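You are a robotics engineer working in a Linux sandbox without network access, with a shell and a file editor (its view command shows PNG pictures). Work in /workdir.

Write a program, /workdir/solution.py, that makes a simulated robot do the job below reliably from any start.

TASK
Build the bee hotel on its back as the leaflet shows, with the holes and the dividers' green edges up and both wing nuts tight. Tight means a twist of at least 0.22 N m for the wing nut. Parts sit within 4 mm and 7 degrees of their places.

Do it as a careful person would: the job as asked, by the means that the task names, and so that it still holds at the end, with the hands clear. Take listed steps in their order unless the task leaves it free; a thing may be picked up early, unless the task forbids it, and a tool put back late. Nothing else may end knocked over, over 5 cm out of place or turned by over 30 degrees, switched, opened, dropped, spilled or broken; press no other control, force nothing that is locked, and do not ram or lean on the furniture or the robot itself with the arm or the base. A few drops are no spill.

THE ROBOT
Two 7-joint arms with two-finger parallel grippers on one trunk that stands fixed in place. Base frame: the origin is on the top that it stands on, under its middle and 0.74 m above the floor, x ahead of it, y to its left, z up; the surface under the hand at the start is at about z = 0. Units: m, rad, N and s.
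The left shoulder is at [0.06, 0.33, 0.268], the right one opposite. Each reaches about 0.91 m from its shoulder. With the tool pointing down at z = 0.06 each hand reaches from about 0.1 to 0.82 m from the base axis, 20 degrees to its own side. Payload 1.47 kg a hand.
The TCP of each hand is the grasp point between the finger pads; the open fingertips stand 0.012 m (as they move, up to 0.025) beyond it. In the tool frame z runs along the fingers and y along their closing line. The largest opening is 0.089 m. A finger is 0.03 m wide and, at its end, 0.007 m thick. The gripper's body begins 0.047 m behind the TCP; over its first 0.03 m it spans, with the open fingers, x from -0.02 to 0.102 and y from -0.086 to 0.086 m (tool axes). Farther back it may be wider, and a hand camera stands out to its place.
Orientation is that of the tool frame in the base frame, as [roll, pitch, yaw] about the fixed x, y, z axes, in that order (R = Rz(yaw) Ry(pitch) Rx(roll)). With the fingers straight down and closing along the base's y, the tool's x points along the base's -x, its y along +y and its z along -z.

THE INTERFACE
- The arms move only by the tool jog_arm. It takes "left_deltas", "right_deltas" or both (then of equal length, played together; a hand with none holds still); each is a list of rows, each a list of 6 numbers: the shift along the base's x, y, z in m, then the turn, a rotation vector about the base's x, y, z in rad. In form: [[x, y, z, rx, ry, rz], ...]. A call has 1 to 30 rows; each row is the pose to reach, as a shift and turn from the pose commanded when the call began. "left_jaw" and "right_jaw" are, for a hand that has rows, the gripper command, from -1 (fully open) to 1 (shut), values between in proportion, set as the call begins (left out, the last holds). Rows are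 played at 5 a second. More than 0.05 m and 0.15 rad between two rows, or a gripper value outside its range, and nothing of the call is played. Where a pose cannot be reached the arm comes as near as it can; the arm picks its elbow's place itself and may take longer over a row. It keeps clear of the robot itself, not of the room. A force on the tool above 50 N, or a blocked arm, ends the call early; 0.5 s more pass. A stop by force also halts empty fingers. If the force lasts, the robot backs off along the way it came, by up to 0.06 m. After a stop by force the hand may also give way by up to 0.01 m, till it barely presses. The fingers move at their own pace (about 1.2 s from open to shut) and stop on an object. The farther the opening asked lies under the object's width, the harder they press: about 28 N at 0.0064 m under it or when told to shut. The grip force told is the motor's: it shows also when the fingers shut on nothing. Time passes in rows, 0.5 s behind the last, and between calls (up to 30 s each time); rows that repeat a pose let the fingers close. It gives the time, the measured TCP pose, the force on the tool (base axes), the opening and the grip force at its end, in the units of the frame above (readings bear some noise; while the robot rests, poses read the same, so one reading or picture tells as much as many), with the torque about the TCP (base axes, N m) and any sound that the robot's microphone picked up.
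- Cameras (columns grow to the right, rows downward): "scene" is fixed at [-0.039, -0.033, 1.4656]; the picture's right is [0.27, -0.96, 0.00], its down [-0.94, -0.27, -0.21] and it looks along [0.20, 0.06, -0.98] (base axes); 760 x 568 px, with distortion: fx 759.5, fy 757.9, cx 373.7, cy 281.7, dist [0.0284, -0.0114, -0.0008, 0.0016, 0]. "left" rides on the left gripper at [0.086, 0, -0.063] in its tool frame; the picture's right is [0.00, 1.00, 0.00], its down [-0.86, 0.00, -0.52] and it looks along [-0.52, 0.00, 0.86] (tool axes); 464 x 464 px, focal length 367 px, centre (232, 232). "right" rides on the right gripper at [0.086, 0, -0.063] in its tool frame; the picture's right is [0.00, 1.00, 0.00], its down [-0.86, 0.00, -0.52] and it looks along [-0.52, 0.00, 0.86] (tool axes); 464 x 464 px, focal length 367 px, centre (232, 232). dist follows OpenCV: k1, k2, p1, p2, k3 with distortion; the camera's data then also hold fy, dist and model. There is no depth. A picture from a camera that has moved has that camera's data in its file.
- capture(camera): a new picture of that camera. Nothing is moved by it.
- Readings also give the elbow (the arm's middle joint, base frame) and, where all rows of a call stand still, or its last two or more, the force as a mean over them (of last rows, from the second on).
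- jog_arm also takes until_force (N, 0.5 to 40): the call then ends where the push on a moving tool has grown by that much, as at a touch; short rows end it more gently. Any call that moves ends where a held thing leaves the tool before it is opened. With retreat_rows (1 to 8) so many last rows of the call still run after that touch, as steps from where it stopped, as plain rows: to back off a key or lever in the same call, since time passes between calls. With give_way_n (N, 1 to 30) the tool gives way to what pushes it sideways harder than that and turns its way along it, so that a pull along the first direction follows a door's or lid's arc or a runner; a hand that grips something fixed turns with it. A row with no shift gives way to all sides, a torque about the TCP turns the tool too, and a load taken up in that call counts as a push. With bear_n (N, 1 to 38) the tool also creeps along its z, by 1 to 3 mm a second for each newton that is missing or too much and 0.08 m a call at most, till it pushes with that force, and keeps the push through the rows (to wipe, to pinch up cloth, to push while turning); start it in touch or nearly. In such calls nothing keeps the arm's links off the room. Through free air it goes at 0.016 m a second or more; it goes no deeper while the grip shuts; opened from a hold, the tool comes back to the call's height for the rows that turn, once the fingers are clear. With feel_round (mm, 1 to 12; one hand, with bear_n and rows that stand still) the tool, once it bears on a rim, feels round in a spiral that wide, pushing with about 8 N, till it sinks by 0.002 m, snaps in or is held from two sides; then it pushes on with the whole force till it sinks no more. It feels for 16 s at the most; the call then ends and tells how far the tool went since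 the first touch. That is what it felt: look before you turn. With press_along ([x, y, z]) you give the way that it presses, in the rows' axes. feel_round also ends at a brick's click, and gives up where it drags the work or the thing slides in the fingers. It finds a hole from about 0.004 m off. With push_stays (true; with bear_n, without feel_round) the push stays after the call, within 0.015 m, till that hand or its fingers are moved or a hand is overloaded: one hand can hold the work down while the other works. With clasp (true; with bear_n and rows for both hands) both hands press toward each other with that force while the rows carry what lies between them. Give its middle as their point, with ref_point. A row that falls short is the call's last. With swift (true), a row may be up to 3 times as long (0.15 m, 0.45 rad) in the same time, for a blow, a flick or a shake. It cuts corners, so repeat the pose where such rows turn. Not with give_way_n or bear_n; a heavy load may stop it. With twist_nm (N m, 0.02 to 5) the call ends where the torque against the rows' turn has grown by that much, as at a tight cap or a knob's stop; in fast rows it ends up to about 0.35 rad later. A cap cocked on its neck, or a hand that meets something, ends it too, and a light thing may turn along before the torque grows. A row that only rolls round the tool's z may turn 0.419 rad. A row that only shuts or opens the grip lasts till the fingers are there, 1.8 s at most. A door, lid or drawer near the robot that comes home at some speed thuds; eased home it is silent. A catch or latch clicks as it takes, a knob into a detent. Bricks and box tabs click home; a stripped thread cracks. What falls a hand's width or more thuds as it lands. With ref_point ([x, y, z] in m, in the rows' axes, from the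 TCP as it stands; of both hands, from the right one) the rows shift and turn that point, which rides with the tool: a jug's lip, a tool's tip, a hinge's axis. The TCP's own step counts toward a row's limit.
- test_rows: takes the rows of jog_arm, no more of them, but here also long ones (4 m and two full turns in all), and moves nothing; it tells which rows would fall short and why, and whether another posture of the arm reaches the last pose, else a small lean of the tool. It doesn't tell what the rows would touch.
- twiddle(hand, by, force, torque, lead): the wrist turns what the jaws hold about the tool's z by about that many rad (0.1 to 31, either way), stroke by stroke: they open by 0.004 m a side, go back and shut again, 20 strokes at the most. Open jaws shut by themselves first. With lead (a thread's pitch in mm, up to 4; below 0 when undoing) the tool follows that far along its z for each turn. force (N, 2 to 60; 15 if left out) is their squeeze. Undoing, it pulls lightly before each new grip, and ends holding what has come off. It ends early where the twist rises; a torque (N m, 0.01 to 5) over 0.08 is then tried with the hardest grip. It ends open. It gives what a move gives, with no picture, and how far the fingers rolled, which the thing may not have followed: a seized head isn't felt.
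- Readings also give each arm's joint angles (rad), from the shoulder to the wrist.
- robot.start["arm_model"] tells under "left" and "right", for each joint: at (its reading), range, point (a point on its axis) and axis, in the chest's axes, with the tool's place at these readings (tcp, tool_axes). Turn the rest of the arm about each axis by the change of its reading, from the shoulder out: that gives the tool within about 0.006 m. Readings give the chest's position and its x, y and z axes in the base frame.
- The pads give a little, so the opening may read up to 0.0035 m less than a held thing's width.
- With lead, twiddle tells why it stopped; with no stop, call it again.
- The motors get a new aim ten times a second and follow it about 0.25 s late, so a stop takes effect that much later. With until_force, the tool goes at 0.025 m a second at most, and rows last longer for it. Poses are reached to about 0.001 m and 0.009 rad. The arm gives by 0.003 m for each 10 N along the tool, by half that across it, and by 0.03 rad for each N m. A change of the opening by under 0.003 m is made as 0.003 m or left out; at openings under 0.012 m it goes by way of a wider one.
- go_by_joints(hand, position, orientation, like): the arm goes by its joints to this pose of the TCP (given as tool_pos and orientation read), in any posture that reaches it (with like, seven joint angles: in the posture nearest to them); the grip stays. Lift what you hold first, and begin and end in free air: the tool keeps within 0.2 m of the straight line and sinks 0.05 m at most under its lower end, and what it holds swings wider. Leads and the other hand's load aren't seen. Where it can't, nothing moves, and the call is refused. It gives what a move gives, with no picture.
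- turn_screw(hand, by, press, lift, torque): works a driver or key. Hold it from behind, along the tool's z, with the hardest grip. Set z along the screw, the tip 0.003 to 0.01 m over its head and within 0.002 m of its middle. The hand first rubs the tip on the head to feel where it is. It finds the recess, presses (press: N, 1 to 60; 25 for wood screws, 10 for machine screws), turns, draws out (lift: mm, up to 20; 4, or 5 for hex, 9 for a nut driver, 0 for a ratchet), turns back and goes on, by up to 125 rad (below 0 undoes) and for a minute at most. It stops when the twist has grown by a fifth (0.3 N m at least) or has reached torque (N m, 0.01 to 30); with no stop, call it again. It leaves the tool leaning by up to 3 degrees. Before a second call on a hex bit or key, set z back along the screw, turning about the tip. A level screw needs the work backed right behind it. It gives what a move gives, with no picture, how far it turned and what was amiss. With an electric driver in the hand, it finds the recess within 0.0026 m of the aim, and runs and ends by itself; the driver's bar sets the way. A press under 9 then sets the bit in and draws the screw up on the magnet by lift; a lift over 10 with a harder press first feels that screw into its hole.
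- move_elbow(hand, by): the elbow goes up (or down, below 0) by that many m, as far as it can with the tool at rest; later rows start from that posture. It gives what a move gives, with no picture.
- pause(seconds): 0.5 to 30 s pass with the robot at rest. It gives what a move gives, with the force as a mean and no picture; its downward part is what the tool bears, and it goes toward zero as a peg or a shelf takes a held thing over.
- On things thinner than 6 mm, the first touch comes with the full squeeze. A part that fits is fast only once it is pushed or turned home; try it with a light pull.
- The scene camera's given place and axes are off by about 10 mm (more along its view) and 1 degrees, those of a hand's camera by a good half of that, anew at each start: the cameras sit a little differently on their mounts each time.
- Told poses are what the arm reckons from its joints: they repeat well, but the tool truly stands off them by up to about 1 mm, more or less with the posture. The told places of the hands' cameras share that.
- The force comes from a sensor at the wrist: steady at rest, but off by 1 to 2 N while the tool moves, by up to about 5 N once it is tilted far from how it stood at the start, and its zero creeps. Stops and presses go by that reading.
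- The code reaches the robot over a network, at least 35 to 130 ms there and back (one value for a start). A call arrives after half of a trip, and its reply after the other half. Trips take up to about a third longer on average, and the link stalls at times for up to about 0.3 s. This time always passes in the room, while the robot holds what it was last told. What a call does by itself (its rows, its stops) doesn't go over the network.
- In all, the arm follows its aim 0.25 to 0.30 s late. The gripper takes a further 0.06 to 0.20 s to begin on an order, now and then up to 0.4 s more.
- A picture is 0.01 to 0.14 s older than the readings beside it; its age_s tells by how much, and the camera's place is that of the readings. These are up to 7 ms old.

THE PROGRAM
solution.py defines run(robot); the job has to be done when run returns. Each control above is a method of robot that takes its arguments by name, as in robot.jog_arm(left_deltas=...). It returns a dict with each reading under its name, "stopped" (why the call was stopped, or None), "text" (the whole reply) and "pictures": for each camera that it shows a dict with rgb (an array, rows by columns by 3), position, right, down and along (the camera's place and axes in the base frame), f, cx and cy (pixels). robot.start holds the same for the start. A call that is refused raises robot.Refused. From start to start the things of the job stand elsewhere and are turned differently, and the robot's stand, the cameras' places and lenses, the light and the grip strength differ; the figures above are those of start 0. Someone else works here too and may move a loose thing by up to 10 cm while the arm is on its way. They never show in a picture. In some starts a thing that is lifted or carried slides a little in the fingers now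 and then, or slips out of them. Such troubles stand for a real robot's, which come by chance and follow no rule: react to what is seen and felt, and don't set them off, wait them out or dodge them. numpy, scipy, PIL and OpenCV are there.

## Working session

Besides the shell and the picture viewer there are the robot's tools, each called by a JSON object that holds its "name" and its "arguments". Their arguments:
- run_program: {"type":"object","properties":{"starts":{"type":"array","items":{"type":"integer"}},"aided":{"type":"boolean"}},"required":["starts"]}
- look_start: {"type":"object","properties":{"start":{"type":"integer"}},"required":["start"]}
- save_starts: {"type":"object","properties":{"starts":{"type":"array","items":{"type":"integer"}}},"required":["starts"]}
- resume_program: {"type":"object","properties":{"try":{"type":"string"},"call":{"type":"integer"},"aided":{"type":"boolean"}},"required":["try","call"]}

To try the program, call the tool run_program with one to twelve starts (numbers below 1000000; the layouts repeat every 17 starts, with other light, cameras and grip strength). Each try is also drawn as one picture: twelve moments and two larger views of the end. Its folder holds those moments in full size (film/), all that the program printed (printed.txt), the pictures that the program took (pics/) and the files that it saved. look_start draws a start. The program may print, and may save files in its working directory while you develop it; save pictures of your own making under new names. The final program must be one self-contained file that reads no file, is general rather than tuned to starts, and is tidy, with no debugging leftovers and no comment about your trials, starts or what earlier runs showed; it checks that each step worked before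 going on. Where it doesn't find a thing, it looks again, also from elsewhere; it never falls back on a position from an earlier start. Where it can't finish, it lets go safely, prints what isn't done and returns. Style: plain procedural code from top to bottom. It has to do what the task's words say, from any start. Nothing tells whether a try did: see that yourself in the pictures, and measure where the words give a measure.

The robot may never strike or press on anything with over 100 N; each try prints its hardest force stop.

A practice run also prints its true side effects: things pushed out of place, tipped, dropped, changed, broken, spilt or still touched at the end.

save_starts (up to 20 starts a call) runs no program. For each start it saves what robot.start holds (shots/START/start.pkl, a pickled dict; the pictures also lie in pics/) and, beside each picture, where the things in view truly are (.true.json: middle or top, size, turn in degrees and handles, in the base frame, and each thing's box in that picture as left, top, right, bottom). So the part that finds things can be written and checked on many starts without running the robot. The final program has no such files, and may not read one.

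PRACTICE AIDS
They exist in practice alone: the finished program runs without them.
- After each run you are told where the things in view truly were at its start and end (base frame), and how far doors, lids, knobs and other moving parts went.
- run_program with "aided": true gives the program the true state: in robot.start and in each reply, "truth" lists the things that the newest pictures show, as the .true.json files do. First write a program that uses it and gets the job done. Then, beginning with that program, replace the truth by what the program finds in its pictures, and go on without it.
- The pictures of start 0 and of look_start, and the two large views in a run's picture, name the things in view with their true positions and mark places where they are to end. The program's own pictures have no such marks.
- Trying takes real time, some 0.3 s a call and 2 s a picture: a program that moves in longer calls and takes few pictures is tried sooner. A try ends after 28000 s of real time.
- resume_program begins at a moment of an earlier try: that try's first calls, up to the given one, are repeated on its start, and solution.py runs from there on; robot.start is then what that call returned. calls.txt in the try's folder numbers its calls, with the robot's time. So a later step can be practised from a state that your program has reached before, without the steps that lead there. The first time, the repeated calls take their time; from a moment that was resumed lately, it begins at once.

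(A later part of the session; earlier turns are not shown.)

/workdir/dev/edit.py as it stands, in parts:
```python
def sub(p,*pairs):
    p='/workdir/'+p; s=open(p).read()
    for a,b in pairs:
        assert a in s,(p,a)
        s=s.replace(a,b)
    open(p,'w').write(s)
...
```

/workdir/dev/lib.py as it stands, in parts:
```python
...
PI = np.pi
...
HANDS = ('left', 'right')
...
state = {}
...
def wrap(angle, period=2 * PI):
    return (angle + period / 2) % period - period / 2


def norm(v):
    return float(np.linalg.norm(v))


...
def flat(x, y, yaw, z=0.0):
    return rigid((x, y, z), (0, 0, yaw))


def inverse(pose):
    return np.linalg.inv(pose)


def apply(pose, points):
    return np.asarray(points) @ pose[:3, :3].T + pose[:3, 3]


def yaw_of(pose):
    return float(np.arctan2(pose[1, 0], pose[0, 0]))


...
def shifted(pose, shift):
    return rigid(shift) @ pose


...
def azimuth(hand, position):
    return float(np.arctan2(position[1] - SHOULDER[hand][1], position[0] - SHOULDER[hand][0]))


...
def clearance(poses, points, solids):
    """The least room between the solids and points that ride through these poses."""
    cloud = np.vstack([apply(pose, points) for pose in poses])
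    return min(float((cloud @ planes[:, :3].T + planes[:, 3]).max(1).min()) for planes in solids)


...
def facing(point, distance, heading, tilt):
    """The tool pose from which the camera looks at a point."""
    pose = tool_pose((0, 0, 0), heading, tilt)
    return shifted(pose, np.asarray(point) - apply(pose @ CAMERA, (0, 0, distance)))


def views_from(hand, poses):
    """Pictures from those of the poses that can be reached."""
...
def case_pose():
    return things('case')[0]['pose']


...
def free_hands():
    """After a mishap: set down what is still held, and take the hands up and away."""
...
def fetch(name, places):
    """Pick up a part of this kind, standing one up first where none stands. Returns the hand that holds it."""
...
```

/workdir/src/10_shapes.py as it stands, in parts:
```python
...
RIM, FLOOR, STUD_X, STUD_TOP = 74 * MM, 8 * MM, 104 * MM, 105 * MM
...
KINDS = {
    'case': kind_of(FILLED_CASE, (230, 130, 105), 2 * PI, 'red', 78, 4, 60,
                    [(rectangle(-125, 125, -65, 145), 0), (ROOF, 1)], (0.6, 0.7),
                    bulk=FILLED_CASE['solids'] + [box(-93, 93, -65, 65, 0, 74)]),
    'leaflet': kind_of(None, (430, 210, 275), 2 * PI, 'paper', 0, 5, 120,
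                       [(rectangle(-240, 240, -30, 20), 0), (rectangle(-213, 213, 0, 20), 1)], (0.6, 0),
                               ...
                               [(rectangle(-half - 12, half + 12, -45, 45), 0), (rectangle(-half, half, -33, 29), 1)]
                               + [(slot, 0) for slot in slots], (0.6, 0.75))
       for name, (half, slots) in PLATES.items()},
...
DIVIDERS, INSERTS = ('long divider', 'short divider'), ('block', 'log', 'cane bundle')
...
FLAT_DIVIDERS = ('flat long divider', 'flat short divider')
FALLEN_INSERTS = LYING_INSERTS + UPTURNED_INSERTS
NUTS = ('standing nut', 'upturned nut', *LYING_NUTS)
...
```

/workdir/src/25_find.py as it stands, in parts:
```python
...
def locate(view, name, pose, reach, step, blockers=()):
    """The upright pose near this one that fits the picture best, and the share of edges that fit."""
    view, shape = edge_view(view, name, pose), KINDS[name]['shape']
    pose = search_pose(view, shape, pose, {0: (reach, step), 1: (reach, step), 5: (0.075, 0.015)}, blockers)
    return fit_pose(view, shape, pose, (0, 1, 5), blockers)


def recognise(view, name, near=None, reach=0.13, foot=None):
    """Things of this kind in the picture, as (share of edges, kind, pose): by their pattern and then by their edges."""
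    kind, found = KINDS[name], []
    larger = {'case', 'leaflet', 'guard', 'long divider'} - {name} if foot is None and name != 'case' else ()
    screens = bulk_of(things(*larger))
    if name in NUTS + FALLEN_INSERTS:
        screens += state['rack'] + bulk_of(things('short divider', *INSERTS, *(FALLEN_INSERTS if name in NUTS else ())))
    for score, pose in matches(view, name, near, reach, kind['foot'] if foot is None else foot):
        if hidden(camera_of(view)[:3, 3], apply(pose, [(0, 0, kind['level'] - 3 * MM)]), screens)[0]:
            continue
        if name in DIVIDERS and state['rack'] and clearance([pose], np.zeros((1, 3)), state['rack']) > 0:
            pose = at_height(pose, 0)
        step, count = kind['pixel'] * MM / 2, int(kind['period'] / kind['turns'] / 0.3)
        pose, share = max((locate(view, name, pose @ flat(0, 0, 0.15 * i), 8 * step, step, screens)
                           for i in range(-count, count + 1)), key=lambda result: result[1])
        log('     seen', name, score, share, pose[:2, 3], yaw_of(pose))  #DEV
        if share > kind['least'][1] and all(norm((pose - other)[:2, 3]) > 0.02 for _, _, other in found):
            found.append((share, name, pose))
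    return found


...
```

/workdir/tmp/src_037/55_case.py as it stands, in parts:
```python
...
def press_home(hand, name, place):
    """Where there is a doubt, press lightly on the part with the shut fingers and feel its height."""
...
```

```bash
cd /workdir; cat src/55_case.py src/60_nuts.py src/90_run.py
```

```text
# ---------------------------------------------------------------- putting into the case

TRIES = [(0, 0), (0, 0), (1.3, 0), (-1.3, 0), (0, 0), (0, 1), (0, -1), (2.6, 0), (-2.6, 0)]


def measure_case(view, blockers=(), reach=0.004):
    """Follow the case in a close view. Returns whether it was seen there.
    While its inside shows, its height is fitted too, which keeps an error in the camera's height out of its place."""
    shape = FILLED_CASE if state['done'] else EMPTY_CASE
    case = things('case')[0]
    blockers = list(blockers) + [solid for name, place in state['done']
                                 for solid in placed(KINDS[name]['bulk'], case['pose'] @ place)]
    pose, share = fit_pose(view, shape, case['pose'], (0, 1, 5), blockers)
    guess = search_pose(view, shape, case['pose'], {0: (reach, MM), 1: (reach, MM), 5: (5 * reach, 0.01)}, blockers)
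    other, other_share = fit_pose(view, shape, guess, (0, 1, 5), blockers)
    if other_share > share + 0.05:
        pose, share = other, other_share
    if all(name != 'guard' for name, _ in state['done']):
        pose, share = fit_pose(view, EMPTY_CASE, pose, (0, 1, 2, 5), blockers, (4, 3, 2, 2))
        pose = at_height(pose, 0)
    change = inverse(case['pose']) @ pose
    log('   case', share, change[:2, 3] / MM, np.degrees(yaw_of(change)), true_miss('case', pose))  #DEV
    if share > 0.5:
        case['pose'] = pose
    return share > 0.5


def find_case_again(hand):
    """Look for the case as a whole with this hand, which is empty."""
    middle = apply(case_pose(), (0, 0.016, 0.073))
    poses = [facing(middle, 0.38, azimuth(hand, middle) + turn, tilt) for turn, tilt in ((0, 0.3), (1.2, 0.1), (-1.2, 0.1))]
    for view in views_from(hand, poses):
        if note(view, ['case']):
            return
    raise Trouble('the case is not where it was')


def aim_at(hand, place, height):
    """Bring the held part this high above its place in the case, going by new pictures of both.
    Close above the case the guard hides it, so there the first picture has to do."""
    name = state['held']['kind']
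    for attempt in range(3):
        check_hold()
        view = look(hand)
        part = check_divider_grip(view) if name in DIVIDERS else measure_grip(view)
        if not (attempt and name == 'guard' or measure_case(view, placed(KINDS[name]['bulk'], part), 0.008)):
            return False
        goal = shifted(case_pose() @ place, (0, 0, height)) @ inverse(state['held']['grip'])
        goal = goal @ inverse(view['tool']) @ state['aim'][hand]
        change = inverse(state['aim'][hand]) @ goal
        move(hand, goal, step=0.012, rest=1)
        if norm(change[:3, 3]) < 0.012 and norm(turn_of(change)) < 0.03:
            break
    return True


def place_options(hand, places, entry):
    """Each way round of each place, with the cost of the hand's pose there."""
    held, options = state['held'], []
    period = KINDS[held['kind']]['period']
    tall = [solid for solid in FILLED_CASE['solids'] if solid[-2, 3] < -0.076]
    solids = obstacles(things('case')[0]) + placed(tall, case_pose())
    points = hand_points(held['width'] + 0.012)
    for place in places:
        for turn in np.arange(0, 2 * PI - 0.01, period):
            turned = place @ flat(0, 0, turn)
            pose = case_pose() @ turned @ inverse(held['grip'])
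            if held['kind'] in INSERTS:
                pose = shifted(pose, (0, 0, RIM + 1.5 * MM - apply(pose, hand_points(held['width']))[:, 2].min()))
            hover = shifted(case_pose() @ turned, (0, 0, entry + 0.04)) @ inverse(held['grip'])
            room = clearance(line(hover, pose, 0.012), points, solids)
            if room > 1 * MM:
                options.append((crowding(room) + awkwardness(hand, pose), hand, [hover, pose], (place, turned)))
    return options


def is_fast(hand, free):
    """Try the held part with a light pull. One that is fast keeps the hand from rising or hangs the case's weight
    on it; free is the force that was read in free air."""
    level = at_height(state['aim'][hand], measured(hand)[2, 3])
    for lift in np.array([1.8, 3, 4.5, 6.5]) * MM:
        move(hand, shifted(level, (0, 0, lift)), step=MM, rest=2)
        log('   pull', lift / MM, (measured(hand) - level)[2, 3] / MM, force(hand) - free, opening(hand))  #DEV
        if lift - (measured(hand) - level)[2, 3] > 1.6 * MM or (free - force(hand))[2] > 2.5:
            move(hand, level)
            return True
    return False


def put_in(hand, places):
    """Lower the held part into one of these places and let go. Returns the place and whether it went all the way.
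    A part that sticks on the way is let go as well, since pulling it out would lift the case."""
    name = state['held']['kind']
    for _ in range(3):
        entry = (STUD_TOP - 6 * MM if name == 'guard' else RIM) - places[0][2, 3]
        option = go_to_best(place_options(hand, places, entry))
        if option is None:
            raise Trouble('the place of the %s cannot be reached' % name)
        place, turned = option[3]
        x, y = TRIES[state['misses'] % len(TRIES)]
        log('put', name, 'cost', option[0], place[:2, 3], x, y)  #DEV
        if not aim_at(hand, turned @ flat(x * MM, y * MM, 0), entry + 5 * MM):
            find_case_again(OTHER[hand])
            continue
        start, free = state['aim'][hand], force(hand)
        depth = entry + 5 * MM
        if name in INSERTS:
            depth = apply(start, hand_points(opening(hand)))[:, 2].min() - RIM - 1.5 * MM
        end = shifted(start, (0, 0, -depth - (0 if name in INSERTS else 1.5 * MM)))
        descend(hand, end, [(depth - 12 * MM, 1.5 * MM), (6 * MM, 4 * MM), (0, 1.5 * MM)], 5)
        short = measured(hand)[2, 3] - (start[2, 3] - depth)
        log('   down: short by', short / MM, 'force', force(hand))  #DEV
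        check_hold()
        if short < (48 if name in DIVIDERS else 3.5) * MM or is_fast(hand, free):
            let_go(hand)
            return place, short < 2.5 * MM
        state['misses'] += 1
        move(hand, shifted(start, (0, 0, 0.01)), step=0.012)
    raise Trouble('the %s does not go into its place' % name)


def sits_in_place(view, name, place):
    pose, share = locate(view, name, case_pose() @ place, 4 * MM, 0.8 * MM)
    change = inverse(case_pose() @ place) @ pose
    log('   sits', name, share, change[:2, 3] / MM, np.degrees(yaw_of(change)), true_miss(name, pose))  #DEV
    return share > 0.5 and norm(change[:3, 3]) < 3.5 * MM


def press_home(hand, name, place):
    """Where there is a doubt, press lightly on the part with the shut fingers and feel its height."""
    tops = apply(case_pose() @ place, [(x, 0, KINDS[name]['height'] + fingertip(0))
                                       for x in ((0,) if name in INSERTS else (0.045, -0.045))])
    options = []
    for turn in np.arange(4) * PI / 2:
        poses = [tool_pose(top, yaw_of(case_pose()) + turn) for top in tops]
        options.append((awkwardness(hand, poses[0]), hand, [shifted(poses[0], (0, 0, 0.08))] + poses, None))
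    option = go_to_best(options)
    if option is None:
        raise Lost('the %s cannot be checked in its place' % name)
    set_opening(hand, 0)
    heights = []
    for pose in 3 * option[2][1:]:
        move(hand, at_height(pose, state['aim'][hand][2, 3]))
        descend(hand, shifted(pose, (0, 0, -8 * MM)), [(0.065, 0.01), (0, 0.002)], 8)
        heights.append((measured(hand) - pose)[2, 3])
        log('   NOTE pressed', heights[-1] / MM)  #DEV
        move(hand, shifted(pose, (0, 0, 0.06)))
        if len(heights) >= len(tops) and max(heights[-len(tops):]) < 3.5 * MM:
            break
    else:
        raise Lost('the %s is stuck above its place' % name)
    set_opening(hand, FULL_OPENING)
    if heights[-1] < -6 * MM:
        raise Trouble('the %s is not in its place' % name)


def fit_part(name, places):
    """Fetch a part of this kind, put it in one of the places and see that it sits there."""
    hand = fetch(name, places)
    place, home = put_in(hand, places)
    view = look(hand)
    measure_case(view, placed(KINDS[name]['bulk'], case_pose() @ place))
    if not (sits_in_place(view, name, place) and home):
        press_home(hand, name, place)
    return place


# ---------------------------------------------------------------- the wing nuts

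PITCH, NUT_SEAT, TIGHT = 1.25 * MM, 96 * MM, 0.34


def twist(hand, angle, step, **options):
    """Turn clockwise about the fingers' axis, sinking with the thread; a turn back keeps the height."""
    start, count = state['aim'][hand], int(np.ceil(abs(angle) / step))
    turns = np.arange(1, count + 1) * angle / count
    return play(hand, [start @ rigid((0, 0, max(0, turn) * PITCH / (2 * PI)), (0, 0, turn)) for turn in turns], **options)


def torque(hand):
    return state['reading'][hand + '_moment'][2]


def start_nut(hand, stud):
    """Set the held nut on the stud and turn it till the thread has it. Returns the nut's pose."""
    for _ in range(4):
        options = []
        for turn in np.arange(12) * PI / 6:
            place = stud @ flat(0, 0, turn)
            pose = case_pose() @ place @ inverse(state['held']['grip'])
            facing_case = -np.sign(stud[0, 3]) * np.cos(yaw_of(pose) - yaw_of(case_pose()))
            cost = awkwardness(hand, pose) + awkwardness(hand, pose @ flat(0, 0, PI / 2)) - 1.5 * facing_case
            options.append((cost, hand, [shifted(pose, (0, 0, 0.04)), pose, pose @ flat(0, 0, PI / 2)], place))
        option = go_to_best(options)
        if option is None:
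            raise Trouble('the stud cannot be reached')
        log('nut on', stud[0, 3], 'cost', option[0])  #DEV
        if not (aim_at(hand, option[3], 0.02) and aim_at(hand, option[3], 6 * MM)):
            find_case_again(OTHER[hand])
            continue
        above, free = state['aim'][hand], force(hand)
        descend(hand, shifted(above, (0, 0, -10 * MM)), [(0, 0.7 * MM)], 3)
        log('   touch', (measured(hand) - above)[:3, 3] / MM, force(hand) - free)  #DEV
        touch = shifted(above, (0, 0, measured(hand)[2, 3] - above[2, 3]))
        move(hand, shifted(touch, (0, 0, -0.7 * MM)))
        twist(hand, PI / 2, 0.12, twist_nm=0.12)
        log('   first turn', (measured(hand) - above)[:3, 3] / MM, force(hand) - free, torque(hand), opening(hand))  #DEV
        if is_fast(hand, free):
            nut = state['aim'][hand] @ state['held']['grip']
            set_opening(hand, 0.05)
            state['held'] = None
            return flat(*nut[:2, 3], yaw_of(nut), nut[2, 3])
        move(hand, shifted(state['aim'][hand], (0, 0, 0.02)), step=0.01)
        check_hold()
        slid = (touch @ state['held']['grip'])[2, 3] - STUD_TOP
        state['held']['grip'] = shifted(state['held']['grip'], (0, 0, max(slid, -MM)))
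    raise Trouble('the wing nut does not catch the thread')


def over_wings(nut, heading):
    return tool_pose(apply(nut, (0, 0, 13 * MM + fingertip(3 * MM))), heading)


def stroke_start(hand, nut):
    """The wrist's roll from which half a turn is free of the robot and of all else."""
    level, roll = over_wings(nut, yaw_of(state['aim'][hand])), present_roll(hand)
    solids, points = obstacles(things('case')[0]), hand_points(0.05)
    for first in PI / 2 + np.array([0, 0.4, -0.4, 0.8, -0.8, 1.1, -1.1]):
        rolls = np.r_[np.linspace(roll, first + 0.1, 8), np.linspace(first + 0.1, first - PI - 0.1, 14)]
        poses = [level @ flat(0, 0, roll - other) for other in rolls]
        if clearance(poses, points, solids) > 5 * MM and in_reach(hand, poses):
            return first
    raise Trouble('the hand has no room to turn the wing nut')


def wing_grip(hand, nut, first):
    """Turn the open fingers back to both sides of the wings, as near to the given roll as may be, and shut them."""
    heading, most = yaw_of(state['aim'][hand]), first + 0.08 - present_roll(hand)
    back = most - (heading + most - yaw_of(nut)) % PI
    turns = np.linspace(0, back, int(abs(back) / 0.4) + 2)
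    if play(hand, [over_wings(nut, heading + turn) for turn in turns]):
        raise Trouble('the hand cannot turn back over the wing nut')
    if not 1.5 * MM < set_opening(hand, 0) < 7 * MM:
        raise Trouble('the wings of the nut are not between the fingers')


def tighten(hand, slack):
    """Turn on in small steps till three readings in a row show the wanted twist. Returns their mean."""
    readings = []
    while len(readings) < 3 or (np.mean(readings[-3:]) <= TIGHT and len(readings) < 22):
        play(hand, [state['aim'][hand] @ flat(0, 0, 0.025)] * 2)
        readings.append(torque(hand) - slack)
    log('      proof', np.round(readings, 2).tolist())  #DEV
    return np.mean(readings[-3:])


def screw_down(hand, nut):
    """Turn the nut down in half turns till it takes the wanted twist."""
    first = stroke_start(hand, nut['pose'])
    log('   strokes from', first)  #DEV
    for _ in range(22):
        slack = torque(hand)
        wing_grip(hand, nut['pose'], first)
        start, angle = state['aim'][hand], max(0.1, present_roll(hand) - first + PI)
        stopped = twist(hand, angle, 0.27, twist_nm=0.13)
        log('   stroke', round(angle, 2), 'z', nut['pose'][2, 3] / MM, force(hand), torque(hand) - slack, slack, opening(hand), state['reading'][hand + '_joint angles'][6], true_miss('standing nut', nut['pose']))  #DEV
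        reached = tighten(hand, slack) if stopped or torque(hand) - slack > 0.12 else 0
        turn = (yaw_of(start) - yaw_of(measured(hand)) + 1) % (2 * PI) - 1
        nut['pose'] = nut['pose'] @ flat(0, 0, -turn, max(-turn * PITCH / (2 * PI), NUT_SEAT - MM - nut['pose'][2, 3]))
        set_opening(hand, 0.05)
        if reached > TIGHT:
            return
    raise Trouble('the wing nut does not get tight')


def back_to_nut(nut):
    """Look at a nut that was left on its stud and bring the open fingers round it. Returns the hand."""
    options = []
    for hand in HANDS:
        for roll in (0, 1.2, -1.2):
            pose = over_wings(nut['pose'], azimuth(hand, nut['pose'][:3, 3]) + roll)
            failures = sum(hand == other for other in nut['hands'])
            options.append((awkwardness(hand, pose) + failures, hand, [shifted(pose, (0, 0, 0.06)), pose], None))
    option = go_to_best(options)
    if option is None:
        raise Trouble('the wing nut on its stud cannot be reached')
    hand = option[1]
    nut['hands'].append(hand)
    set_opening(hand, FULL_OPENING)
    view = look(hand)
    measure_case(view, reach=0.015)
    stud = at_height(case_pose() @ nut['stud'], nut['pose'][2, 3])
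    found = recognise(view, 'standing nut', stud[:3, 3], 0.01, stud[2, 3])
    if not found:
        state['started'] = None
        raise Trouble('the wing nut is not on its stud')
    log('   back to nut', found[0][0], (found[0][2] - stud)[:3, 3] / MM, true_miss('standing nut', found[0][2]))  #DEV
    nut['pose'] = flat(*stud[:2, 3], yaw_of(found[0][2]), stud[2, 3])
    set_opening(hand, 0.05)
    if descend(hand, over_wings(nut['pose'], yaw_of(state['aim'][hand])), [(0, 0.004)], 5):
        raise Trouble('the fingers met something on their way to the wing nut')
    return hand


def fit_nut(studs):
    """Fetch a wing nut, set it on one of the studs and screw it tight; after a mishap go on with the same nut."""
    if state['started']:
        hand = back_to_nut(state['started'])
    else:
        hand = fetch('standing nut', studs)
        stud = min(studs, key=lambda stud: abs(radius(hand, (case_pose() @ stud)[:3, 3]) - 0.45))
        state['started'] = {'stud': stud, 'pose': start_nut(hand, stud), 'hands': [hand]}
    nut = state['started']
    screw_down(hand, nut)
    look(hand)  #DEV
    log('tight at', nut['pose'][2, 3] / MM, true_miss('standing nut', nut['pose']))  #DEV
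    move(hand, shifted(state['aim'][hand], (0, 0, 0.06)), width=FULL_OPENING)
    if nut['pose'][2, 3] > NUT_SEAT + 4 * MM:
        raise Lost('a wing nut is tight before it has reached the guard')
    measure_case(look(hand), reach=0.015)
    return nut['stud']


# ---------------------------------------------------------------- the job

def cell(x, y, yaw=0.0):
    return flat(x * MM, y * MM, yaw, FLOOR)


STEPS = [('long divider', [cell(0, 0)]),
         ('short divider', [cell(-28, 0, PI / 2), cell(28, 0, PI / 2)]),
         ('block', [cell(-56, 28), cell(56, -28)]),
         ('log', [cell(-56, -28), cell(56, 28)]),
         ('cane bundle', [cell(0, 28), cell(0, -28)]),
         ('guard', [flat(0, 0, 0, 76 * MM)]),
         ('standing nut', [flat(STUD_X, 0, 0, STUD_TOP), flat(-STUD_X, 0, 0, STUD_TOP)])]


def free_places(places):
    return [place for place in places if not any(np.allclose(place, taken) for _, taken in state['done'])]


def begin(robot):
    state.update(robot=robot, reading=robot.start, things=[], rack=[], done=[], held=None, cast={},
                 mount={hand: CAMERA for hand in HANDS})
    state['aim'] = {hand: measured(hand) for hand in HANDS}


def checkpoint():  #DEV
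    pickle.dump({k: v for k, v in state.items() if k not in ('robot', 'reading')}, open('state%03d.pk' % state['calls'], 'wb'))  #DEV
    log('checkpoint', len(state['done']))  #DEV


def fit_next(name, places):
    """Fit one part, starting over after each mishap."""
    state.update({'tried': [], 'misses': 0, 'last seen': None, 'started': None, 'mishaps': []})
    while True:
        try:
            state['done'].append((name, fit_nut(places) if name in NUTS else fit_part(name, places)))
            return
        except Trouble as trouble:
            log('TROUBLE', trouble)  #DEV
            checkpoint()  #DEV
            free_hands()
            state['mishaps'].append(str(trouble))
            if isinstance(trouble, Lost) or state['mishaps'].count(str(trouble)) > 5 or len(state['mishaps']) > 12:
                raise


def run(robot):
    begin(robot)
    try:
        if 'RESUME' in globals(): state.update(RESUME); globals().update(take_stock=lambda: None)  #DEV
        take_stock()
        checkpoint()  #DEV
        for name, places in STEPS:
            while free_places(places):
                fit_next(name, free_places(places))
                checkpoint()  #DEV
    except Trouble as trouble:
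        missing = [name.replace('standing', 'wing') for name, places in STEPS for _ in free_places(places)]
        print('Not finished: %s. Still to be fitted: %s.' % (trouble, ', '.join(missing)))
        return  #DEV
    except Exception:  #DEV
        print(traceback.format_exc())  #DEV
    for hand in HANDS:
        try:
            park(hand)
        except Trouble as trouble:
            print('Not parked: %s.' % trouble)
```

```bash
cd /workdir; cat dev/t12.py; ls runs/037_start54 | head -80 | tr '\n' ' '; echo; tail -40 runs/037_start54/log.txt | cut -c1-200; echo; ls runs/037_start55 | tr '\n' ' '; grep -v "seen" runs/037_start55/log.txt | head -40 | cut -c1-200
```

```text
from tools import *
import lib
for n in (131,134,137,162,165,176):
    v=loads('037_start54',n); state['verbose']=True; t=time.time()
    r=recognise(v,'flat short divider'); r2=recognise(v,'flat long divider'); print(n,[(s,p[:2,3],yaw_of(p)) for s,_,p in r],r2,time.time()-t)
print(ATTITUDES)
calls.txt film film.png log.txt pics printed.txt solution.py state062.pk state086.pk state102.pk state126.pk state159.pk state234.pk v005_right.pkl v008_right.pkl v011_right.pkl v014_right.pkl v019_left.pkl v022_left.pkl v025_left.pkl v028_left.pkl v031_left.pkl v034_left.pkl v037_left.pkl v040_left.pkl v043_left.pkl v050_right.pkl v053_right.pkl v056_right.pkl v059_right.pkl v062_right.pkl v067_right.pkl v070_right.pkl v072_right.pkl v078_right.pkl v080_right.pkl v086_right.pkl v089_right.pkl v092_right.pkl v094_right.pkl v100_right.pkl v102_right.pkl v116_left.pkl v119_left.pkl v121_left.pkl v131_right.pkl v134_right.pkl v137_right.pkl v140_right.pkl v143_right.pkl v145_right.pkl v151_right.pkl v153_right.pkl v159_right.pkl v162_right.pkl v165_right.pkl v168_right.pkl v171_right.pkl v176_left.pkl v179_left.pkl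 v182_left.pkl v185_left.pkl v190_right.pkl v193_right.pkl v196_right.pkl v199_right.pkl v202_right.pkl v205_right.pkl v209_right.pkl v215_left.pkl v218_left.pkl v221_left.pkl v224_left.pkl v227_left.pkl v230_left.pkl v234_left.pkl 
86 144s checkpoint 1
88 148s pick short divider right cost 1.079 at [0.2422 0.3493] lean 0.55
89 148s      seen short divider 0.9138 1.0 [0.2417 0.3503] 1.5725
89 148s      seen short divider 0.911 1.0 [0.2795 0.3504] 1.5732
92 151s    near 0.032 0.9587 [-0.0859 -0.0498] 0.0004 TRUE [ 0.3 -0.2  0. ] yaw -0.1 tilt 0
94 154s    near 0 0.9004 [ 0.1147 -0.0931] -0.0006 TRUE [ 0.2 -0.3  0. ] yaw -0.1 tilt 0
96 156s    width 0.006 force [-0.2  0.5 -0.3]
99 163s put short divider cost 0.1018 [0.028 0.   ] 0 0
100 163s    in hand 0.932 [-0.4 -0.  -0. ] [-0.  0.  0.] width 0.006 TRUE [-0.5  0.3 -0.1] yaw -0.6 tilt 0
100 163s    case 0.9046 [0.4743 0.3271] 0.0706 TRUE [0.2 0.2 0.5] yaw -0.5 tilt 0
102 165s    in hand 0.7501 [-13.5   0.    0. ] [ 0.  0. -0.] width 0.006 TRUE [13.1  1.6 -0.1] yaw 0.4 tilt 0
102 165s TROUBLE the short divider has slid in the fingers
102 165s checkpoint 1
105 174s    stop: stopped in row 29 (right hand): the force on the tool changed by as much as was asked; the commanded pose now 
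105 174s    NOTE set down [ 0.3 -0.1] [0.0895 0.4428 0.0962] [-0.2  0.2  0.4]
111 182s    no route right [ 0.2206 -0.0972  0.1457]
115 195s pick short divider left cost 0.5843 at [ 0.3 -0.1] lean 0.55
116 195s      seen short divider 0.8986 1.0 [ 0.3005 -0.0992] 3.1074
119 198s    near 0.032 0.896 [ 0.2037 -0.498 ] 0.0011 TRUE [-0.7 -0.3  0. ] yaw -0.1 tilt 0
121 202s    near 0 0.8453 [-0.1339  0.1516] -0.0006 TRUE [-0.6 -0.5  0. ] yaw -0.1 tilt 0
123 204s    width 0.006 force [ 0.4 -0.3 -1. ]
126 209s    stop: stopped in row 9 (left hand): the held thing left the tool; the commanded pose is now the measured one
126 209s TROUBLE the short divider has slipped out of the fingers
126 209s checkpoint 1
139 234s pick short divider right cost 0.5164 at [0.2795 0.3504] lean 0.55
140 234s      seen short divider 0.9154 1.0 [0.28   0.3503] 1.5726
143 238s    near 0.032 0.9702 [0.0718 0.3378] -0.001 TRUE [ 0.3 -0.4  0. ] yaw -0.0 tilt 0
145 241s    near 0 0.8138 [ 0.143  -0.1585] 0.0005 TRUE [ 0.2 -0.5  0. ] yaw -0.1 tilt 0
147 243s    width 0.006 force [-0.2  0.5 -0.1]
150 250s put short divider cost 0.1012 [0.028 0.   ] 0 0
151 250s    in hand 0.9774 [-0.7 -0.   0. ] [-0.  0.  0.] width 0.006 TRUE [ 0.4 -0.1 -0.7] yaw -0.2 tilt 0
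151 250s    case 0.8861 [-0.1524 -0.1368] -0.0832 TRUE [0.3 0.1 0.5] yaw -0.4 tilt 0
153 252s    in hand 0.9726 [-0.1 -0.   0. ] [0.  0.  0.1] width 0.006 TRUE [ 0.8  0.1 -0. ] yaw 0.2 tilt 0
153 252s    case 0.8872 [-0.2877 -0.2965] 0.094 TRUE [ 0.7 -0.2  0.5] yaw -0.5 tilt 0
155 260s    down: short by -0.0142 force [-0.6 -0.4  2.8]
159 264s    case 0.7799 [-0.2392  0.2431] -0.1563 TRUE [ 0.4 -0.4  0.5] yaw -0.3 tilt 0
159 264s    sits short divider 0.9957 [ 0.6512 -0.4157] -0.185 TRUE [0.3 0.1 0. ] yaw -0.2 tilt 0
159 264s checkpoint 2
234 361s TROUBLE no short divider is to be seen
234 361s checkpoint 2

calls.txt film film.png log.txt pics printed.txt solution.py state062.pk state082.pk state171.pk v005_right.pkl v008_right.pkl v011_right.pkl v014_right.pkl v019_left.pkl v022_left.pkl v025_left.pkl v028_left.pkl v031_left.pkl v034_left.pkl v037_left.pkl v040_left.pkl v043_left.pkl v050_right.pkl v053_right.pkl v056_right.pkl v059_right.pkl v062_right.pkl v067_right.pkl v070_right.pkl v072_right.pkl v078_right.pkl v080_right.pkl v090_left.pkl v093_left.pkl v096_left.pkl v099_left.pkl v102_left.pkl v105_left.pkl v108_left.pkl v113_right.pkl v116_right.pkl v119_right.pkl v122_right.pkl v127_left.pkl v130_left.pkl v133_left.pkl v136_left.pkl v139_left.pkl v142_left.pkl v146_left.pkl v152_right.pkl v155_right.pkl v158_right.pkl v161_right.pkl v164_right.pkl v167_right.pkl v171_right.pkl 28 28s    leaflet 0.7737
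62 80s    leaflet 0.7498
62 80s stock [('case', [0.399, 0.142]), ('leaflet', [0.548, 0.05]), ('long divider', [0.319, 0.349]), ('guard', [0.496, 0.402]), ('log', [0.169, -0.296]), ('cane bundle', [0.39, -0.37]), ('cane bundle
62 80s checkpoint 0
62 80s    NOTE straighten right False [-1.538, -0.302, 2.48, 1.688, 0.197, 1.22, -2.047]
66 117s pick long divider right cost 1.0264 at [0.3189 0.3492] lean 0.55
70 120s    near 0.032 0.8818 [ 0.1524 -0.3137] 0.002 TRUE [ 0.1 -0.4  0. ] yaw -0.2 tilt 0
72 123s    near 0 0.8087 [-0.295   0.1897] 0.0004 TRUE [ 0.3 -0.1  0. ] yaw -0.2 tilt 0
74 125s    width 0.0061 force [-0.2  0.  -0.1]
77 132s put long divider cost 0.2444 [0. 0.] 0 0
78 132s    in hand 0.9168 [-1.  -0.1  0. ] [0.  0.  0.1] width 0.0061 TRUE [-0.4  0.1  0.1] yaw -0.3 tilt 0
78 132s    case 0.9368 [-0.299  -0.2534] -0.0127 TRUE [-1.   0.2  0.5] yaw -0.1 tilt 0
80 134s    in hand 0.9401 [0.  0.1 0. ] [-0.  -0.  -0.1] width 0.0061 TRUE [ 0.2  0.1 -0.7] yaw 0.3 tilt 0
80 134s    case 0.9481 [ 0.0571 -0.1672] 0.0146 TRUE [-1.   0.1  0.5] yaw -0.1 tilt 0
82 137s    stop: stopped in row 9 (right hand): the held thing left the tool; the commanded pose is now the measured one
82 137s    down: short by 58.6885 force [-0.6 -0.4 -0.1]
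82 137s TROUBLE the long divider has slipped out of the fingers
82 137s checkpoint 0
171 256s checkpoint 0
```

```bash
cd /workdir/dev; cat slips.py; cat sum.py; cat tools.py; cat drop2.py; grep -h "slipped out\|has slid\|does not sit" ../runs/0[23]*/log.txt | grep TROUBLE | sed 's/.*TROUBLE//' | sort | uniq -c
```

```text
import sys,re,glob
import numpy as np
for r in sorted(sum([glob.glob(f'/workdir/runs/{a}*') for a in sys.argv[1:]],[])):
    try: L=open(r+'/log.txt').read().splitlines()
    except: continue
    out=[];first=False;n=0
    for l in L:
        w=l.split()
        if len(w)>2 and w[2]=='pick':
            name=re.search(r'pick (.*?) (left|right) cost',l)[1]; lean=w[-1]; first=True; n+=1
        m=re.search(r'in hand (\S+) \[(.*?)\] \[(.*?)\]',l)
        if m and first:
            first=False; d=np.array(m[2].split(),float)
            if np.linalg.norm(d)>2.3: out.append(f'{name[:7]}/{float(lean):.2f}:{np.linalg.norm(d):.0f}{"?" if d[2]<0 else ""}')
        if 'slipped out' in l and first: first=False; out.append(f'{name[:7]}/{float(lean):.2f}:OUT')
    if out: print(r.split('/')[-1],n,' '.join(out))
import sys,re,glob
import numpy as np
for r in sorted(sum([glob.glob(f'/workdir/runs/{a}*') for a in sys.argv[1:]],[])):
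    print('==',r.split('/')[-1]); last=''; tests=0
    try: L=open(r+'/log.txt').read().splitlines()
    except: continue
    for l in L:
        w=l.split()
        if len(w)<3: continue
        if w[2]=='pick': last=' '.join(w[3:6])
        show=False
        if 'test:' in l: tests+=1
        m=re.search(r'in hand (\S+) \[(.*?)\] \[(.*?)\]',l)
        if m:
            s=float(m[1]); d=np.array(m[2].split(),float); a=np.array(m[3].split(),float)
            show= s<0.58 or abs(d).max()>1.6 or abs(a).max()>2.5
        m=re.search(r'near \S+ (\S+) \[(.*?)\]',l)
        if m: show= float(m[1])<0.5 or abs(np.array(m[2].split(),float)).max()>2
        m=re.search(r'   case (\S+) \[(.*?)\]',l)
        if m: show= float(m[1])<0.55 or abs(np.array(m[2].split(),float)).max()>3
        m=re.search(r'sits \D+ (\S+) \[(.*?)\]',l)
        if m: show= float(m[1])<0.65 or abs(np.array(m[2].split(),float)).max()>2.5
        m=re.search(r'short by (\S+) force',l)
        if m: show= float(m[1])>1.5
        m=re.search(r'TRUE \[(.*?)\]',l)
        if m and 'stroke' not in l and 'sits' not in l and abs(np.array(m[1].split(),float)).max()>2.2: show=True
        if re.search('TROUBLE|trouble|fell short|no route|refused|NOTE',l): show=True
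        if 'stop:' in l and 'as was asked' not in l and 'torque grew' not in l: show=True
        if show: print('  ',last[:12],'|',re.sub(r'\s+',' ',l)[:170])
    print('   failed tests',tests,'; last:',L[-1][:80])
# parametrised shapes for fitting the dimensions
from lib import *
import glob,pickle
def loadv(f):
    d=pickle.load(open(f,'rb')); v=make_view(d['P'],d['hand'],d['tool'],d['width']); v['truth']=d.get('truth'); v['file']=f; v['rgb']=d['P']['rgb']; return v
def truth(views,name):
    out=[]
    for v in views:
        for t in v['truth'] or []:
            if t['name']==name and not any(norm(np.subtract(k['centre'],t['centre']))<0.02 for k in out): out.append(t)
    return out
def case_truth(views):
    t=truth(views,'hotel case')[0]
    return flat(*t['centre'][:2],np.radians(t['yaw']))@rigid((0,-0.031,0))
def fixed_shape(fn,d,d0,spacing=3.0):
    solids,lines=fn(d); l0=np.array(fn(d0)[1],float); P=[];T=[]
    for (a,b),(a0,b0) in zip(np.array(lines,float),l0):
        n=max(1,int(norm(b0-a0)/spacing)); P.append(a+np.outer((np.arange(n)+.5)/n,b-a)); T.append(np.tile((b-a)/norm(b-a),(n,1)))
    return dict(solids=solids,points=np.vstack(P)*MM,tangents=np.vstack(T))
def draw(view,items,sc=2,blockers=()):
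    im=cv2.resize(np.ascontiguousarray(view['rgb'][:,:,::-1]),None,fx=sc,fy=sc,interpolation=cv2.INTER_CUBIC)
    for shape,pose in items:
        pts=apply(pose,shape['points']); k=in_sight(view,pts,placed(shape['solids'],pose)+list(blockers))
        for u in project(view,pts[k]): cv2.circle(im,tuple(np.round(((u+.5)*sc-.5)*16).astype(int)),14,(255,0,255),-1,cv2.LINE_AA,4)
    return im

import os
def runviews(r,pat='*'): return [loadv(f) for f in sorted(glob.glob(r+f'/v*_{pat}.pkl'))]
RUNS=sorted(glob.glob('/workdir/runs/00[67]_*'))
def setup(r):
    f=r+'/mount.pk'
    state['mount']={h:CAMERA for h in HANDS}
    if not os.path.exists(f):
        cs={}
        for h in HANDS:
            vs=runviews(r,h+'_calib'); cs[h]=calibrate_camera(vs,case_truth(vs))
        pickle.dump((state['mount'],cs),open(f,'wb'))
    state['mount'],cs=pickle.load(open(f,'rb')); return cs
def ortho(v,pose,ur,vr,s=6,grid=10,gamma=1):
    u=np.arange(ur[0]*s,ur[1]*s)/s; w=np.arange(vr[1]*s,vr[0]*s,-1)/s
    X=np.stack(np.broadcast_arrays(u[None,:],w[:,None],0.),-1)*MM
    uv=project(v,apply(pose,X)).astype(np.float32)
    im=cv2.remap(np.ascontiguousarray(v['rgb'][:,:,::-1]),uv[...,0],uv[...,1],cv2.INTER_CUBIC)
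    ov=im.copy()
    for g in range(int(np.ceil(ur[0]/grid))*grid,ur[1],grid):
        x=int((g-ur[0])*s); cv2.line(ov,(x,0),(x,im.shape[0]),(255,0,255),1)
        for i in (im,ov): cv2.putText(i,str(g),(x+1,12),0,0.4,(0,255,255),1)
    for g in range(int(np.ceil(vr[0]/grid))*grid,vr[1],grid):
        y=int((vr[1]-g)*s); cv2.line(ov,(0,y),(im.shape[1],y),(255,0,255),1)
        for i in (im,ov): cv2.putText(i,str(g),(1,y-1),0,0.4,(0,255,255),1)
    return cv2.addWeighted(im,0.65,ov,0.35,0)
def tile(ims,cols,name='/workdir/tmp/a.png'):
    h=max(i.shape[0] for i in ims);w=max(i.shape[1] for i in ims)
    ims=[cv2.copyMakeBorder(i,0,h-i.shape[0],0,w-i.shape[1],0) for i in ims]
    while len(ims)%cols: ims.append(ims[0]*0)
    cv2.imwrite(name,np.vstack([np.hstack(ims[i:i+cols]) for i in range(0,len(ims),cols)]))
def tpose(t,z=0): return flat(*t['centre'][:2],np.radians(t['yaw']),z)
def central(v,name):
    ts=truth([v],name); return min(ts,key=lambda t:norm(project(v,np.array(t['centre']))-232))
state['mount']={h:CAMERA for h in HANDS}
def loads(run,n):
    f=glob.glob(f'/workdir/runs/{run}*/v{int(n):03d}_*.pkl')[0]; d=pickle.load(open(f,'rb'))
    state.update(mount=d['mount'],cast=d['cast'],things=d['things'],held=d['held'],offline=True,truth=d.get('truth'),done=d.get('done',[]),rack=[],mishaps=[])
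    v=loadv(f); return v
def show(run,ns,cols=3,sc=1.1,name='/workdir/tmp/a.png'):
    ims=[]
    for n in ns:
        v=loads(run,n); items=[(KINDS[t['kind']]['shape'],t['pose']) for t in state['things'] if KINDS[t['kind']]['shape']]
        if state['held']: items.append((KINDS[state['held']['kind']]['shape'],v['tool']@state['held']['grip']))
        im=np.ascontiguousarray(draw(v,items,sc)[::-1,::-1]); cv2.putText(im,str(n),(5,20),0,0.6,(0,255,255),2); ims.append(im)
    tile(ims,cols,name)
if __name__=='__main__':
    import sys
    show(sys.argv[1],sys.argv[4:],int(sys.argv[2]),float(sys.argv[3]))
def run(robot):
    begin(robot); take_stock(); rng=np.random.default_rng(int(robot.start['left_tool_pos'][0]*1e4))
    for k in range(9):
        state.update({'tried': [], 'misses': 0, 'last seen': None,'mishaps':[]})
        some=things(*DIVIDERS)
        if not some: break
        try:
            thing=some[rng.integers(len(some))]; name=thing['kind']
            places=dict(STEPS)[name]
            hand=pick_up(thing,places[0])
            back=rng.uniform(0,0.05); move(hand,backed_off(state['aim'][hand],-back),step=0.02)
            at=(measured(hand)@state['held']['grip'])[:3,3]
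            play(hand,[state['aim'][hand]]*3,width=0.0075); state['held']=None
            move(hand,backed_off(state['aim'][hand],0.06)); spot=(at[0],at[1],0.04); T=None
            for view in views_from(hand,[facing(spot,0.33,azimuth(hand,spot)+turn,tilt) for turn,tilt in ((0,0.3),(1.5,0.1))]):
                ts=[t for t in state['truth'] if 'divider' in t['name']]
                note(view,DIVIDERS)
            print(name,'from z',at[2].round(3),'->',[(t['name'][0],t['centre'],t['tilt']) for t in ts if t['tilt']>1 or abs(t['centre'][2]-0.039)>0.002],len(things(*DIVIDERS)))
            log('dropped',name,at)
            checkpoint()
        except Exception as e:
            print(name,repr(e)[:80]); free_hands()
      6  the block has slipped out of the fingers
      6  the cane bundle has slipped out of the fingers
      2  the guard has slipped out of the fingers
      3  the log has slipped out of the fingers
      6  the long divider has slid in the fingers
      3  the long divider has slipped out of the fingers
      1  the lying log has slipped out of the fingers
     10  the lying nut has slipped out of the fingers
      3  the nut on both wings has slipped out of the fingers
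      1  the short divider does not sit in the fingers as it should
     15  the short divider has slid in the fingers
      1  the short divider has slipped out of the fingers
      5  the standing nut has slipped out of the fingers
      1  the upturned nut has slipped out of the fingers
```

```bash
cd /workdir; for d in runs/02[0-9]_* runs/03[0-7]_*; do [ -f $d/log.txt ] && grep -v "seen\|near\|width" $d/log.txt | grep -B3 "TROUBLE.*slipped" | grep -v "stop:" | cut -c1-90 | sed "s#^#$(basename $d) #" | grep -v TROUBLE | tail -n +1 | awk '{print}' | grep "pick\|put\|down\|nut on\|tip\|touch\|in hand" ; done | cut -c1-110 | head -70
```

```text
026_start16 578 882s pick lying nut right cost 0.4336 at [ 0.2862 -0.2963] lean 0.0
026_start4 426 680s    set down [0.0346 0.2944 5.7268] [-0.4 -0.7  0.8]
026_start4 430 686s pick standing nut left cost 0.196 at [0.48 0.46] lean 0.0
026_start8 167 268s pick block right cost 0.4051 at [ 0.3498 -0.2973] lean 0.0
028_start17 282 428s pick guard left cost 0.1906 at [0.4506 0.4324] lean 0.0
028_start19 288 457s pick lying nut left cost 0.5092 at [ 0.2695 -0.2498] lean 0.0
028_start23 509 698s pick cane bundle right cost 0.4355 at [ 0.2299 -0.2708] lean 0.2
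028_start23 526 718s pick cane bundle right cost 0.5717 at [ 0.2308 -0.2757] lean 0.2
028_start25 66 122s pick long divider right cost 1.4488 at [0.2699 0.3995] lean 0.55
031_start19 302 489s    set down [-0.4932 -0.3381  1.7168] [ 0.9 -1.8  4.7]
031_start19 306 496s pick standing nut left cost 0.196 at [0.48 0.4 ] lean 0.0
031_start21 170 263s pick block right cost 0.8821 at [ 0.3967 -0.0258] lean 0.35
031_start23 218 331s pick cane bundle right cost 0.0003 at [ 0.3412 -0.1278] lean 0.0
031_start23 442 683s    set down [-0.4932 -0.5619  0.2168] [-1.  -0.9  2.4]
031_start23 446 689s pick standing nut right cost 0.196 at [ 0.48 -0.4 ] lean 0.0
031_start30 310 478s pick lying nut left cost 0.0186 at [ 0.1618 -0.0231] lean 0.0
031_start31 227 376s pick log right cost 0.4034 at [ 0.4954 -0.3736] lean 0.0
031_start31 286 475s pick log right cost 0.327 at [ 0.24 -0.46] lean 0.0
031_start31 289 478s pick log right cost 0.4018 at [ 0.2305 -0.4649] lean 0.2
031_start31 360 578s pick cane bundle right cost 0.7126 at [ 0.1947 -0.2244] lean 0.35
031_start31 423 680s pick guard left cost 0.5159 at [0.4327 0.2195] lean 0.0
031_start8 255 393s pick cane bundle right cost 0.401 at [ 0.1872 -0.1624] lean 0.2
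033_start31 153 257s pick block right cost 0.1549 at [ 0.3223 -0.2909] lean 0.0
033_start37 280 434s pick block right cost 0.0734 at [ 0.223  -0.0656] lean 0.0
033_start45 66 124s pick long divider right cost 1.1249 at [0.3168 0.3505] lean 0.55
037_start37 205 336s pick log right cost 0.4 at [ 0.4766 -0.1858] lean 0.0
037_start37 222 359s pick lying log right cost 2.203 at [ 0.4622 -0.1172] lean 0.2
037_start37 284 460s pick cane bundle right cost 0.0029 at [ 0.2744 -0.2301] lean 0.0
037_start37 538 859s pick lying nut right cost 1.3677 at [ 0.3823 -0.3412] lean 0.0
037_start41 151 242s pick block right cost 0.1949 at [ 0.412  -0.2124] lean 0.0
037_start41 359 557s tip at 1.2008 [ 0.48 -0.4 ] 0.6656 [0.494, -0.141, -0.637, 2.248, -0.101, 1.011, 
037_start53 288 430s pick lying nut left cost 0.4984 at [ 0.2691 -0.2492] lean 0.0
037_start53 358 517s pick nut on both wings left cost 1.3647 at [0.3523 0.2637] lean 0.15
037_start53 389 567s tip at 1.3 [ 0.48 -0.4 ] 0.6753 [1.056, -0.304, -1.15, 2.241, -0.318, 1.045, -1.1
037_start53 520 782s pick lying nut right cost 3.2023 at [ 0.2692 -0.347 ] lean 0.15
037_start53 550 822s tip at 1.3 [ 0.48 -0.4 ] 0.6669 [0.445, -0.141, -0.588, 2.257, -0.098, 0.998, -1.
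037_start54 115 195s pick short divider left cost 0.5843 at [ 0.3 -0.1] lean 0.55
037_start55 82 137s    down: short by 58.6885 force [-0.6 -0.4 -0.1]
```

```bash
cd /workdir/dev; cat > e.py <<'EOF'
from edit import *
sub('src/25_find.py',
("""        if name in DIVIDERS and state['rack'] and clearance([pose], np.zeros((1, 3)), state['rack']) > 0:""",
 """        if name in DIVIDERS and foot is None and state['rack'] and clearance([pose], np.zeros((1, 3)), state['rack']) > 0:"""),
("""        pose, share = max((locate(view, name, pose @ flat(0, 0, 0.15 * i), 8 * step, step, screens)
                           for i in range(-count, count + 1)), key=lambda result: result[1])
""","""        turns = (0, PI) if name in FLAT_DIVIDERS else 0.15 * np.arange(-count, count + 1)
        pose, share = max((locate(view, name, pose @ flat(0, 0, turn), 8 * step, step, screens) for turn in turns),
                          key=lambda result: result[1])
"""),
("""    if name in NUTS + FALLEN_INSERTS:
        screens += state['rack']""","""    if name in NUTS + FALLEN_INSERTS + FLAT_DIVIDERS:
        screens += state['rack']"""))
sub('src/55_case.py',
('''def fit_part(name, places):
    """Fetch a part of this kind, put it in one of the places and see that it sits there."""
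    hand = fetch(name, places)
''','''def dropped_into(name, places):
    """Look whether a part that was lost above the case has dropped into one of its places, and press it home.
    Returns that place, or None."""
    near = state['last seen']
    if near is None or norm((near - case_pose()[:3, 3])[:2]) > 0.11:
        return None
    middle = apply(case_pose(), (0, 0, RIM))
    hand = min(HANDS, key=lambda hand: abs(state['aim'][hand][1, 3]))
    poses = [facing(middle, 0.3, azimuth(hand, middle) + turn, tilt) for turn, tilt in ((0, 0.3), (1.2, 0.1), (-1.2, 0.1))]
    for view in views_from(hand, poses):
        for place in places:
            for height in (0, 0.015, 0.03, 0.045):
                home = shifted(case_pose() @ place, (0, 0, height))
                for _, _, pose in recognise(view, name, home[:3, 3], 0.008, home[2, 3]):
                    if abs(wrap(yaw_of(inverse(home) @ pose), KINDS[name]['period'])) < 0.1 or name in INSERTS:
                        press_home(hand, name, place)
                        return place
    return None


def fit_part(name, places):
    """Fetch a part of this kind, put it in one of the places and see that it sits there."""
    place = dropped_into(name, places)
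    if place is not None:
        return place
    hand = fetch(name, places)
'''))
EOF
python3 e.py; cd ..; python3 dev/build.py --lib; cd dev; python3 t12.py 2>&1 | cut -c1-160; sed -n 80,86p ../runs/037_start55/calls.txt | cut -c1-150;  sed -n 124,128p ../runs/037_start54/calls.txt | cut -c1-150
```

```text
     seen flat short divider 0.9439 0.99 [ 0.2315 -0.068 ] -0.3114
     seen flat long divider 0.615 0.5372 [ 0.258  -0.0765] -0.3114
     seen flat long divider 0.6112 0.536 [ 0.2051 -0.0594] -0.3115
131 [(0.9900345802307129, array([ 0.23154161, -0.0679717 ]), -0.31135272441662754)] [] 1.6872215270996094
     seen flat short divider 0.8675 0.9683 [ 0.2307 -0.0681] -0.3106
134 [(0.9682698249816895, array([ 0.23069851, -0.06806363]), -0.31055397255564365)] [] 1.3716661930084229
     seen flat short divider 0.959 0.9785 [ 0.2318 -0.0687] -0.3115
     seen flat short divider 0.7384 0.5224 [-0.0916  0.1385] 1.5727
     seen flat short divider 0.6316 0.2091 [0.0577 0.2993] -2.8986
     seen flat long divider 0.6194 0.536 [ 0.2053 -0.0602] -0.3123
     seen flat long divider 0.614 0.551 [ 0.2582 -0.0772] -0.3109
137 [(0.9784889817237854, array([ 0.23181737, -0.06873164]), -0.3114504515067686)] [] 2.1735947132110596
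     seen flat short divider 0.8076 0.2721 [-0.0904 -0.4074] -1.6105
     seen flat short divider 0.8063 0.2697 [-0.091  -0.5115] -1.5734
     seen flat short divider 0.7481 0.3322 [-0.0912 -0.0903] -1.5706
     seen flat short divider 0.7324 0.2471 [-0.0909 -0.4666] -1.5717
     seen flat short divider 0.7321 0.2941 [-0.0907 -0.4355] -1.5765
     seen flat short divider 0.7309 0.2972 [-0.0913 -0.0667] -1.5727
     seen flat short divider 0.7295 0.3174 [-0.0912 -0.1239] -1.5677
     seen flat short divider 0.7289 0.2706 [-0.0912 -0.1467] -1.5495
     seen flat short divider 0.718 0.307 [-0.0909 -0.1904] -1.5709
     seen flat short divider 0.6703 0.3194 [ 0.1321 -0.653 ] 1.5586
     seen flat short divider 0.6387 0.1984 [ 0.0843 -0.3123] 2.3662
     seen flat short divider 0.6146 0.2821 [-0.0913 -0.0346] -1.5847
     seen flat long divider 0.6726 0.2666 [-0.092  -0.0943] -1.5711
     seen flat long divider 0.6371 0.0885 [-0.1109 -0.4346] -1.7332
     seen flat long divider 0.6301 0.0265 [-0.1146 -0.4889] -1.5672
     seen flat long divider 0.6159 0.2455 [-0.0917 -0.4847] -1.5703
     seen flat long divider 0.6156 0.3042 [-0.0912 -0.4351] -1.5853
     seen flat long divider 0.6129 0.2564 [-0.0921 -0.1213] -1.5713
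162 [] [] 3.702059745788574
165 [] [] 1.0195465087890625
     seen flat short divider 0.8057 0.2547 [-0.0925  0.4914] -1.5556
     seen flat short divider 0.793 0.2952 [-0.0933  0.1582] 1.5703
     seen flat short divider 0.7364 0.2809 [-0.0917  0.4422] -1.5775
     seen flat short divider 0.7277 0.3745 [-0.0916  0.0934] -1.5677
     seen flat short divider 0.7206 0.4383 [0.2767 0.3697] 0.0033
     seen flat short divider 0.7143 0.3466 [-0.0934  0.1102] 1.573
     seen flat short divider 0.6914 0.2712 [-0.0916  0.4085] -1.5385
     seen flat short divider 0.6839 0.2118 [-0.092  0.377] -1.5866
     seen flat short divider 0.675 0.6828 [0.3037 0.3429] -1.5724
     seen flat short divider 0.6553 0.4028 [0.2766 0.3283] 0.0008
     seen flat short divider 0.6436 0.2605 [0.0367 0.3525] 0.3843
     seen flat short divider 0.6325 0.1848 [-0.0922  0.3416] -1.5539
     seen flat short divider 0.627 0.2477 [0.0362 0.3522] 0.3789
     seen flat long divider 0.7453 0.3114 [-0.0924  0.1357] -1.573
     seen flat long divider 0.6783 0.3438 [-0.0934  0.0818] 1.5706
     seen flat long divider 0.6261 0.2616 [-0.0928  0.4662] -1.5701
     seen flat long divider 0.6235 0.2183 [0.0343 0.3394] -2.9915
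     seen flat long divider 0.6232 0.2989 [-0.1133  0.4704] -1.5696
176 [] [] 3.291844606399536
{'guard': ('guard',), 'long divider': ('long divider', 'flat long divider'), 'short divider': ('short divider', 'flat short divider'), 'block': ('block', 'lying
80 133.8 s capture
81 134.9 s jog_arm
82 137.1 s jog_arm
83 138.3 s jog_arm
84 139.9 s jog_arm
85 141.2 s jog_arm
86 141.2 s test_rows
124 206.0 s jog_arm
125 206.2 s test_rows
126 208.6 s jog_arm
127 208.7 s test_rows
128 214.4 s jog_arm
```

```bash
cd /workdir/dev; cat > e.py <<'EOF'
from edit import *
sub('src/10_shapes.py',("+ [(slot, 0) for slot in slots], (0.6, 0.75))","+ [(slot, 0) for slot in slots], (0.6, 0.8))"))
sub('src/90_run.py',("""'started': None, 'mishaps': []})
""","""'started': None, 'mishaps': []})
    if 'RESUME' in globals() and RESUME.get('last seen') is not None: state['last seen'] = RESUME.pop('last seen'); free_hands()  #DEV
"""))
EOF
python3 e.py; cat > stopafter.py <<'EOF'
STEPS=STEPS[:2]
EOF
cd ..; python3 dev/build.py runs/037_start55/state082.pk dev/stopafter.py
```

```text
(no output)
```

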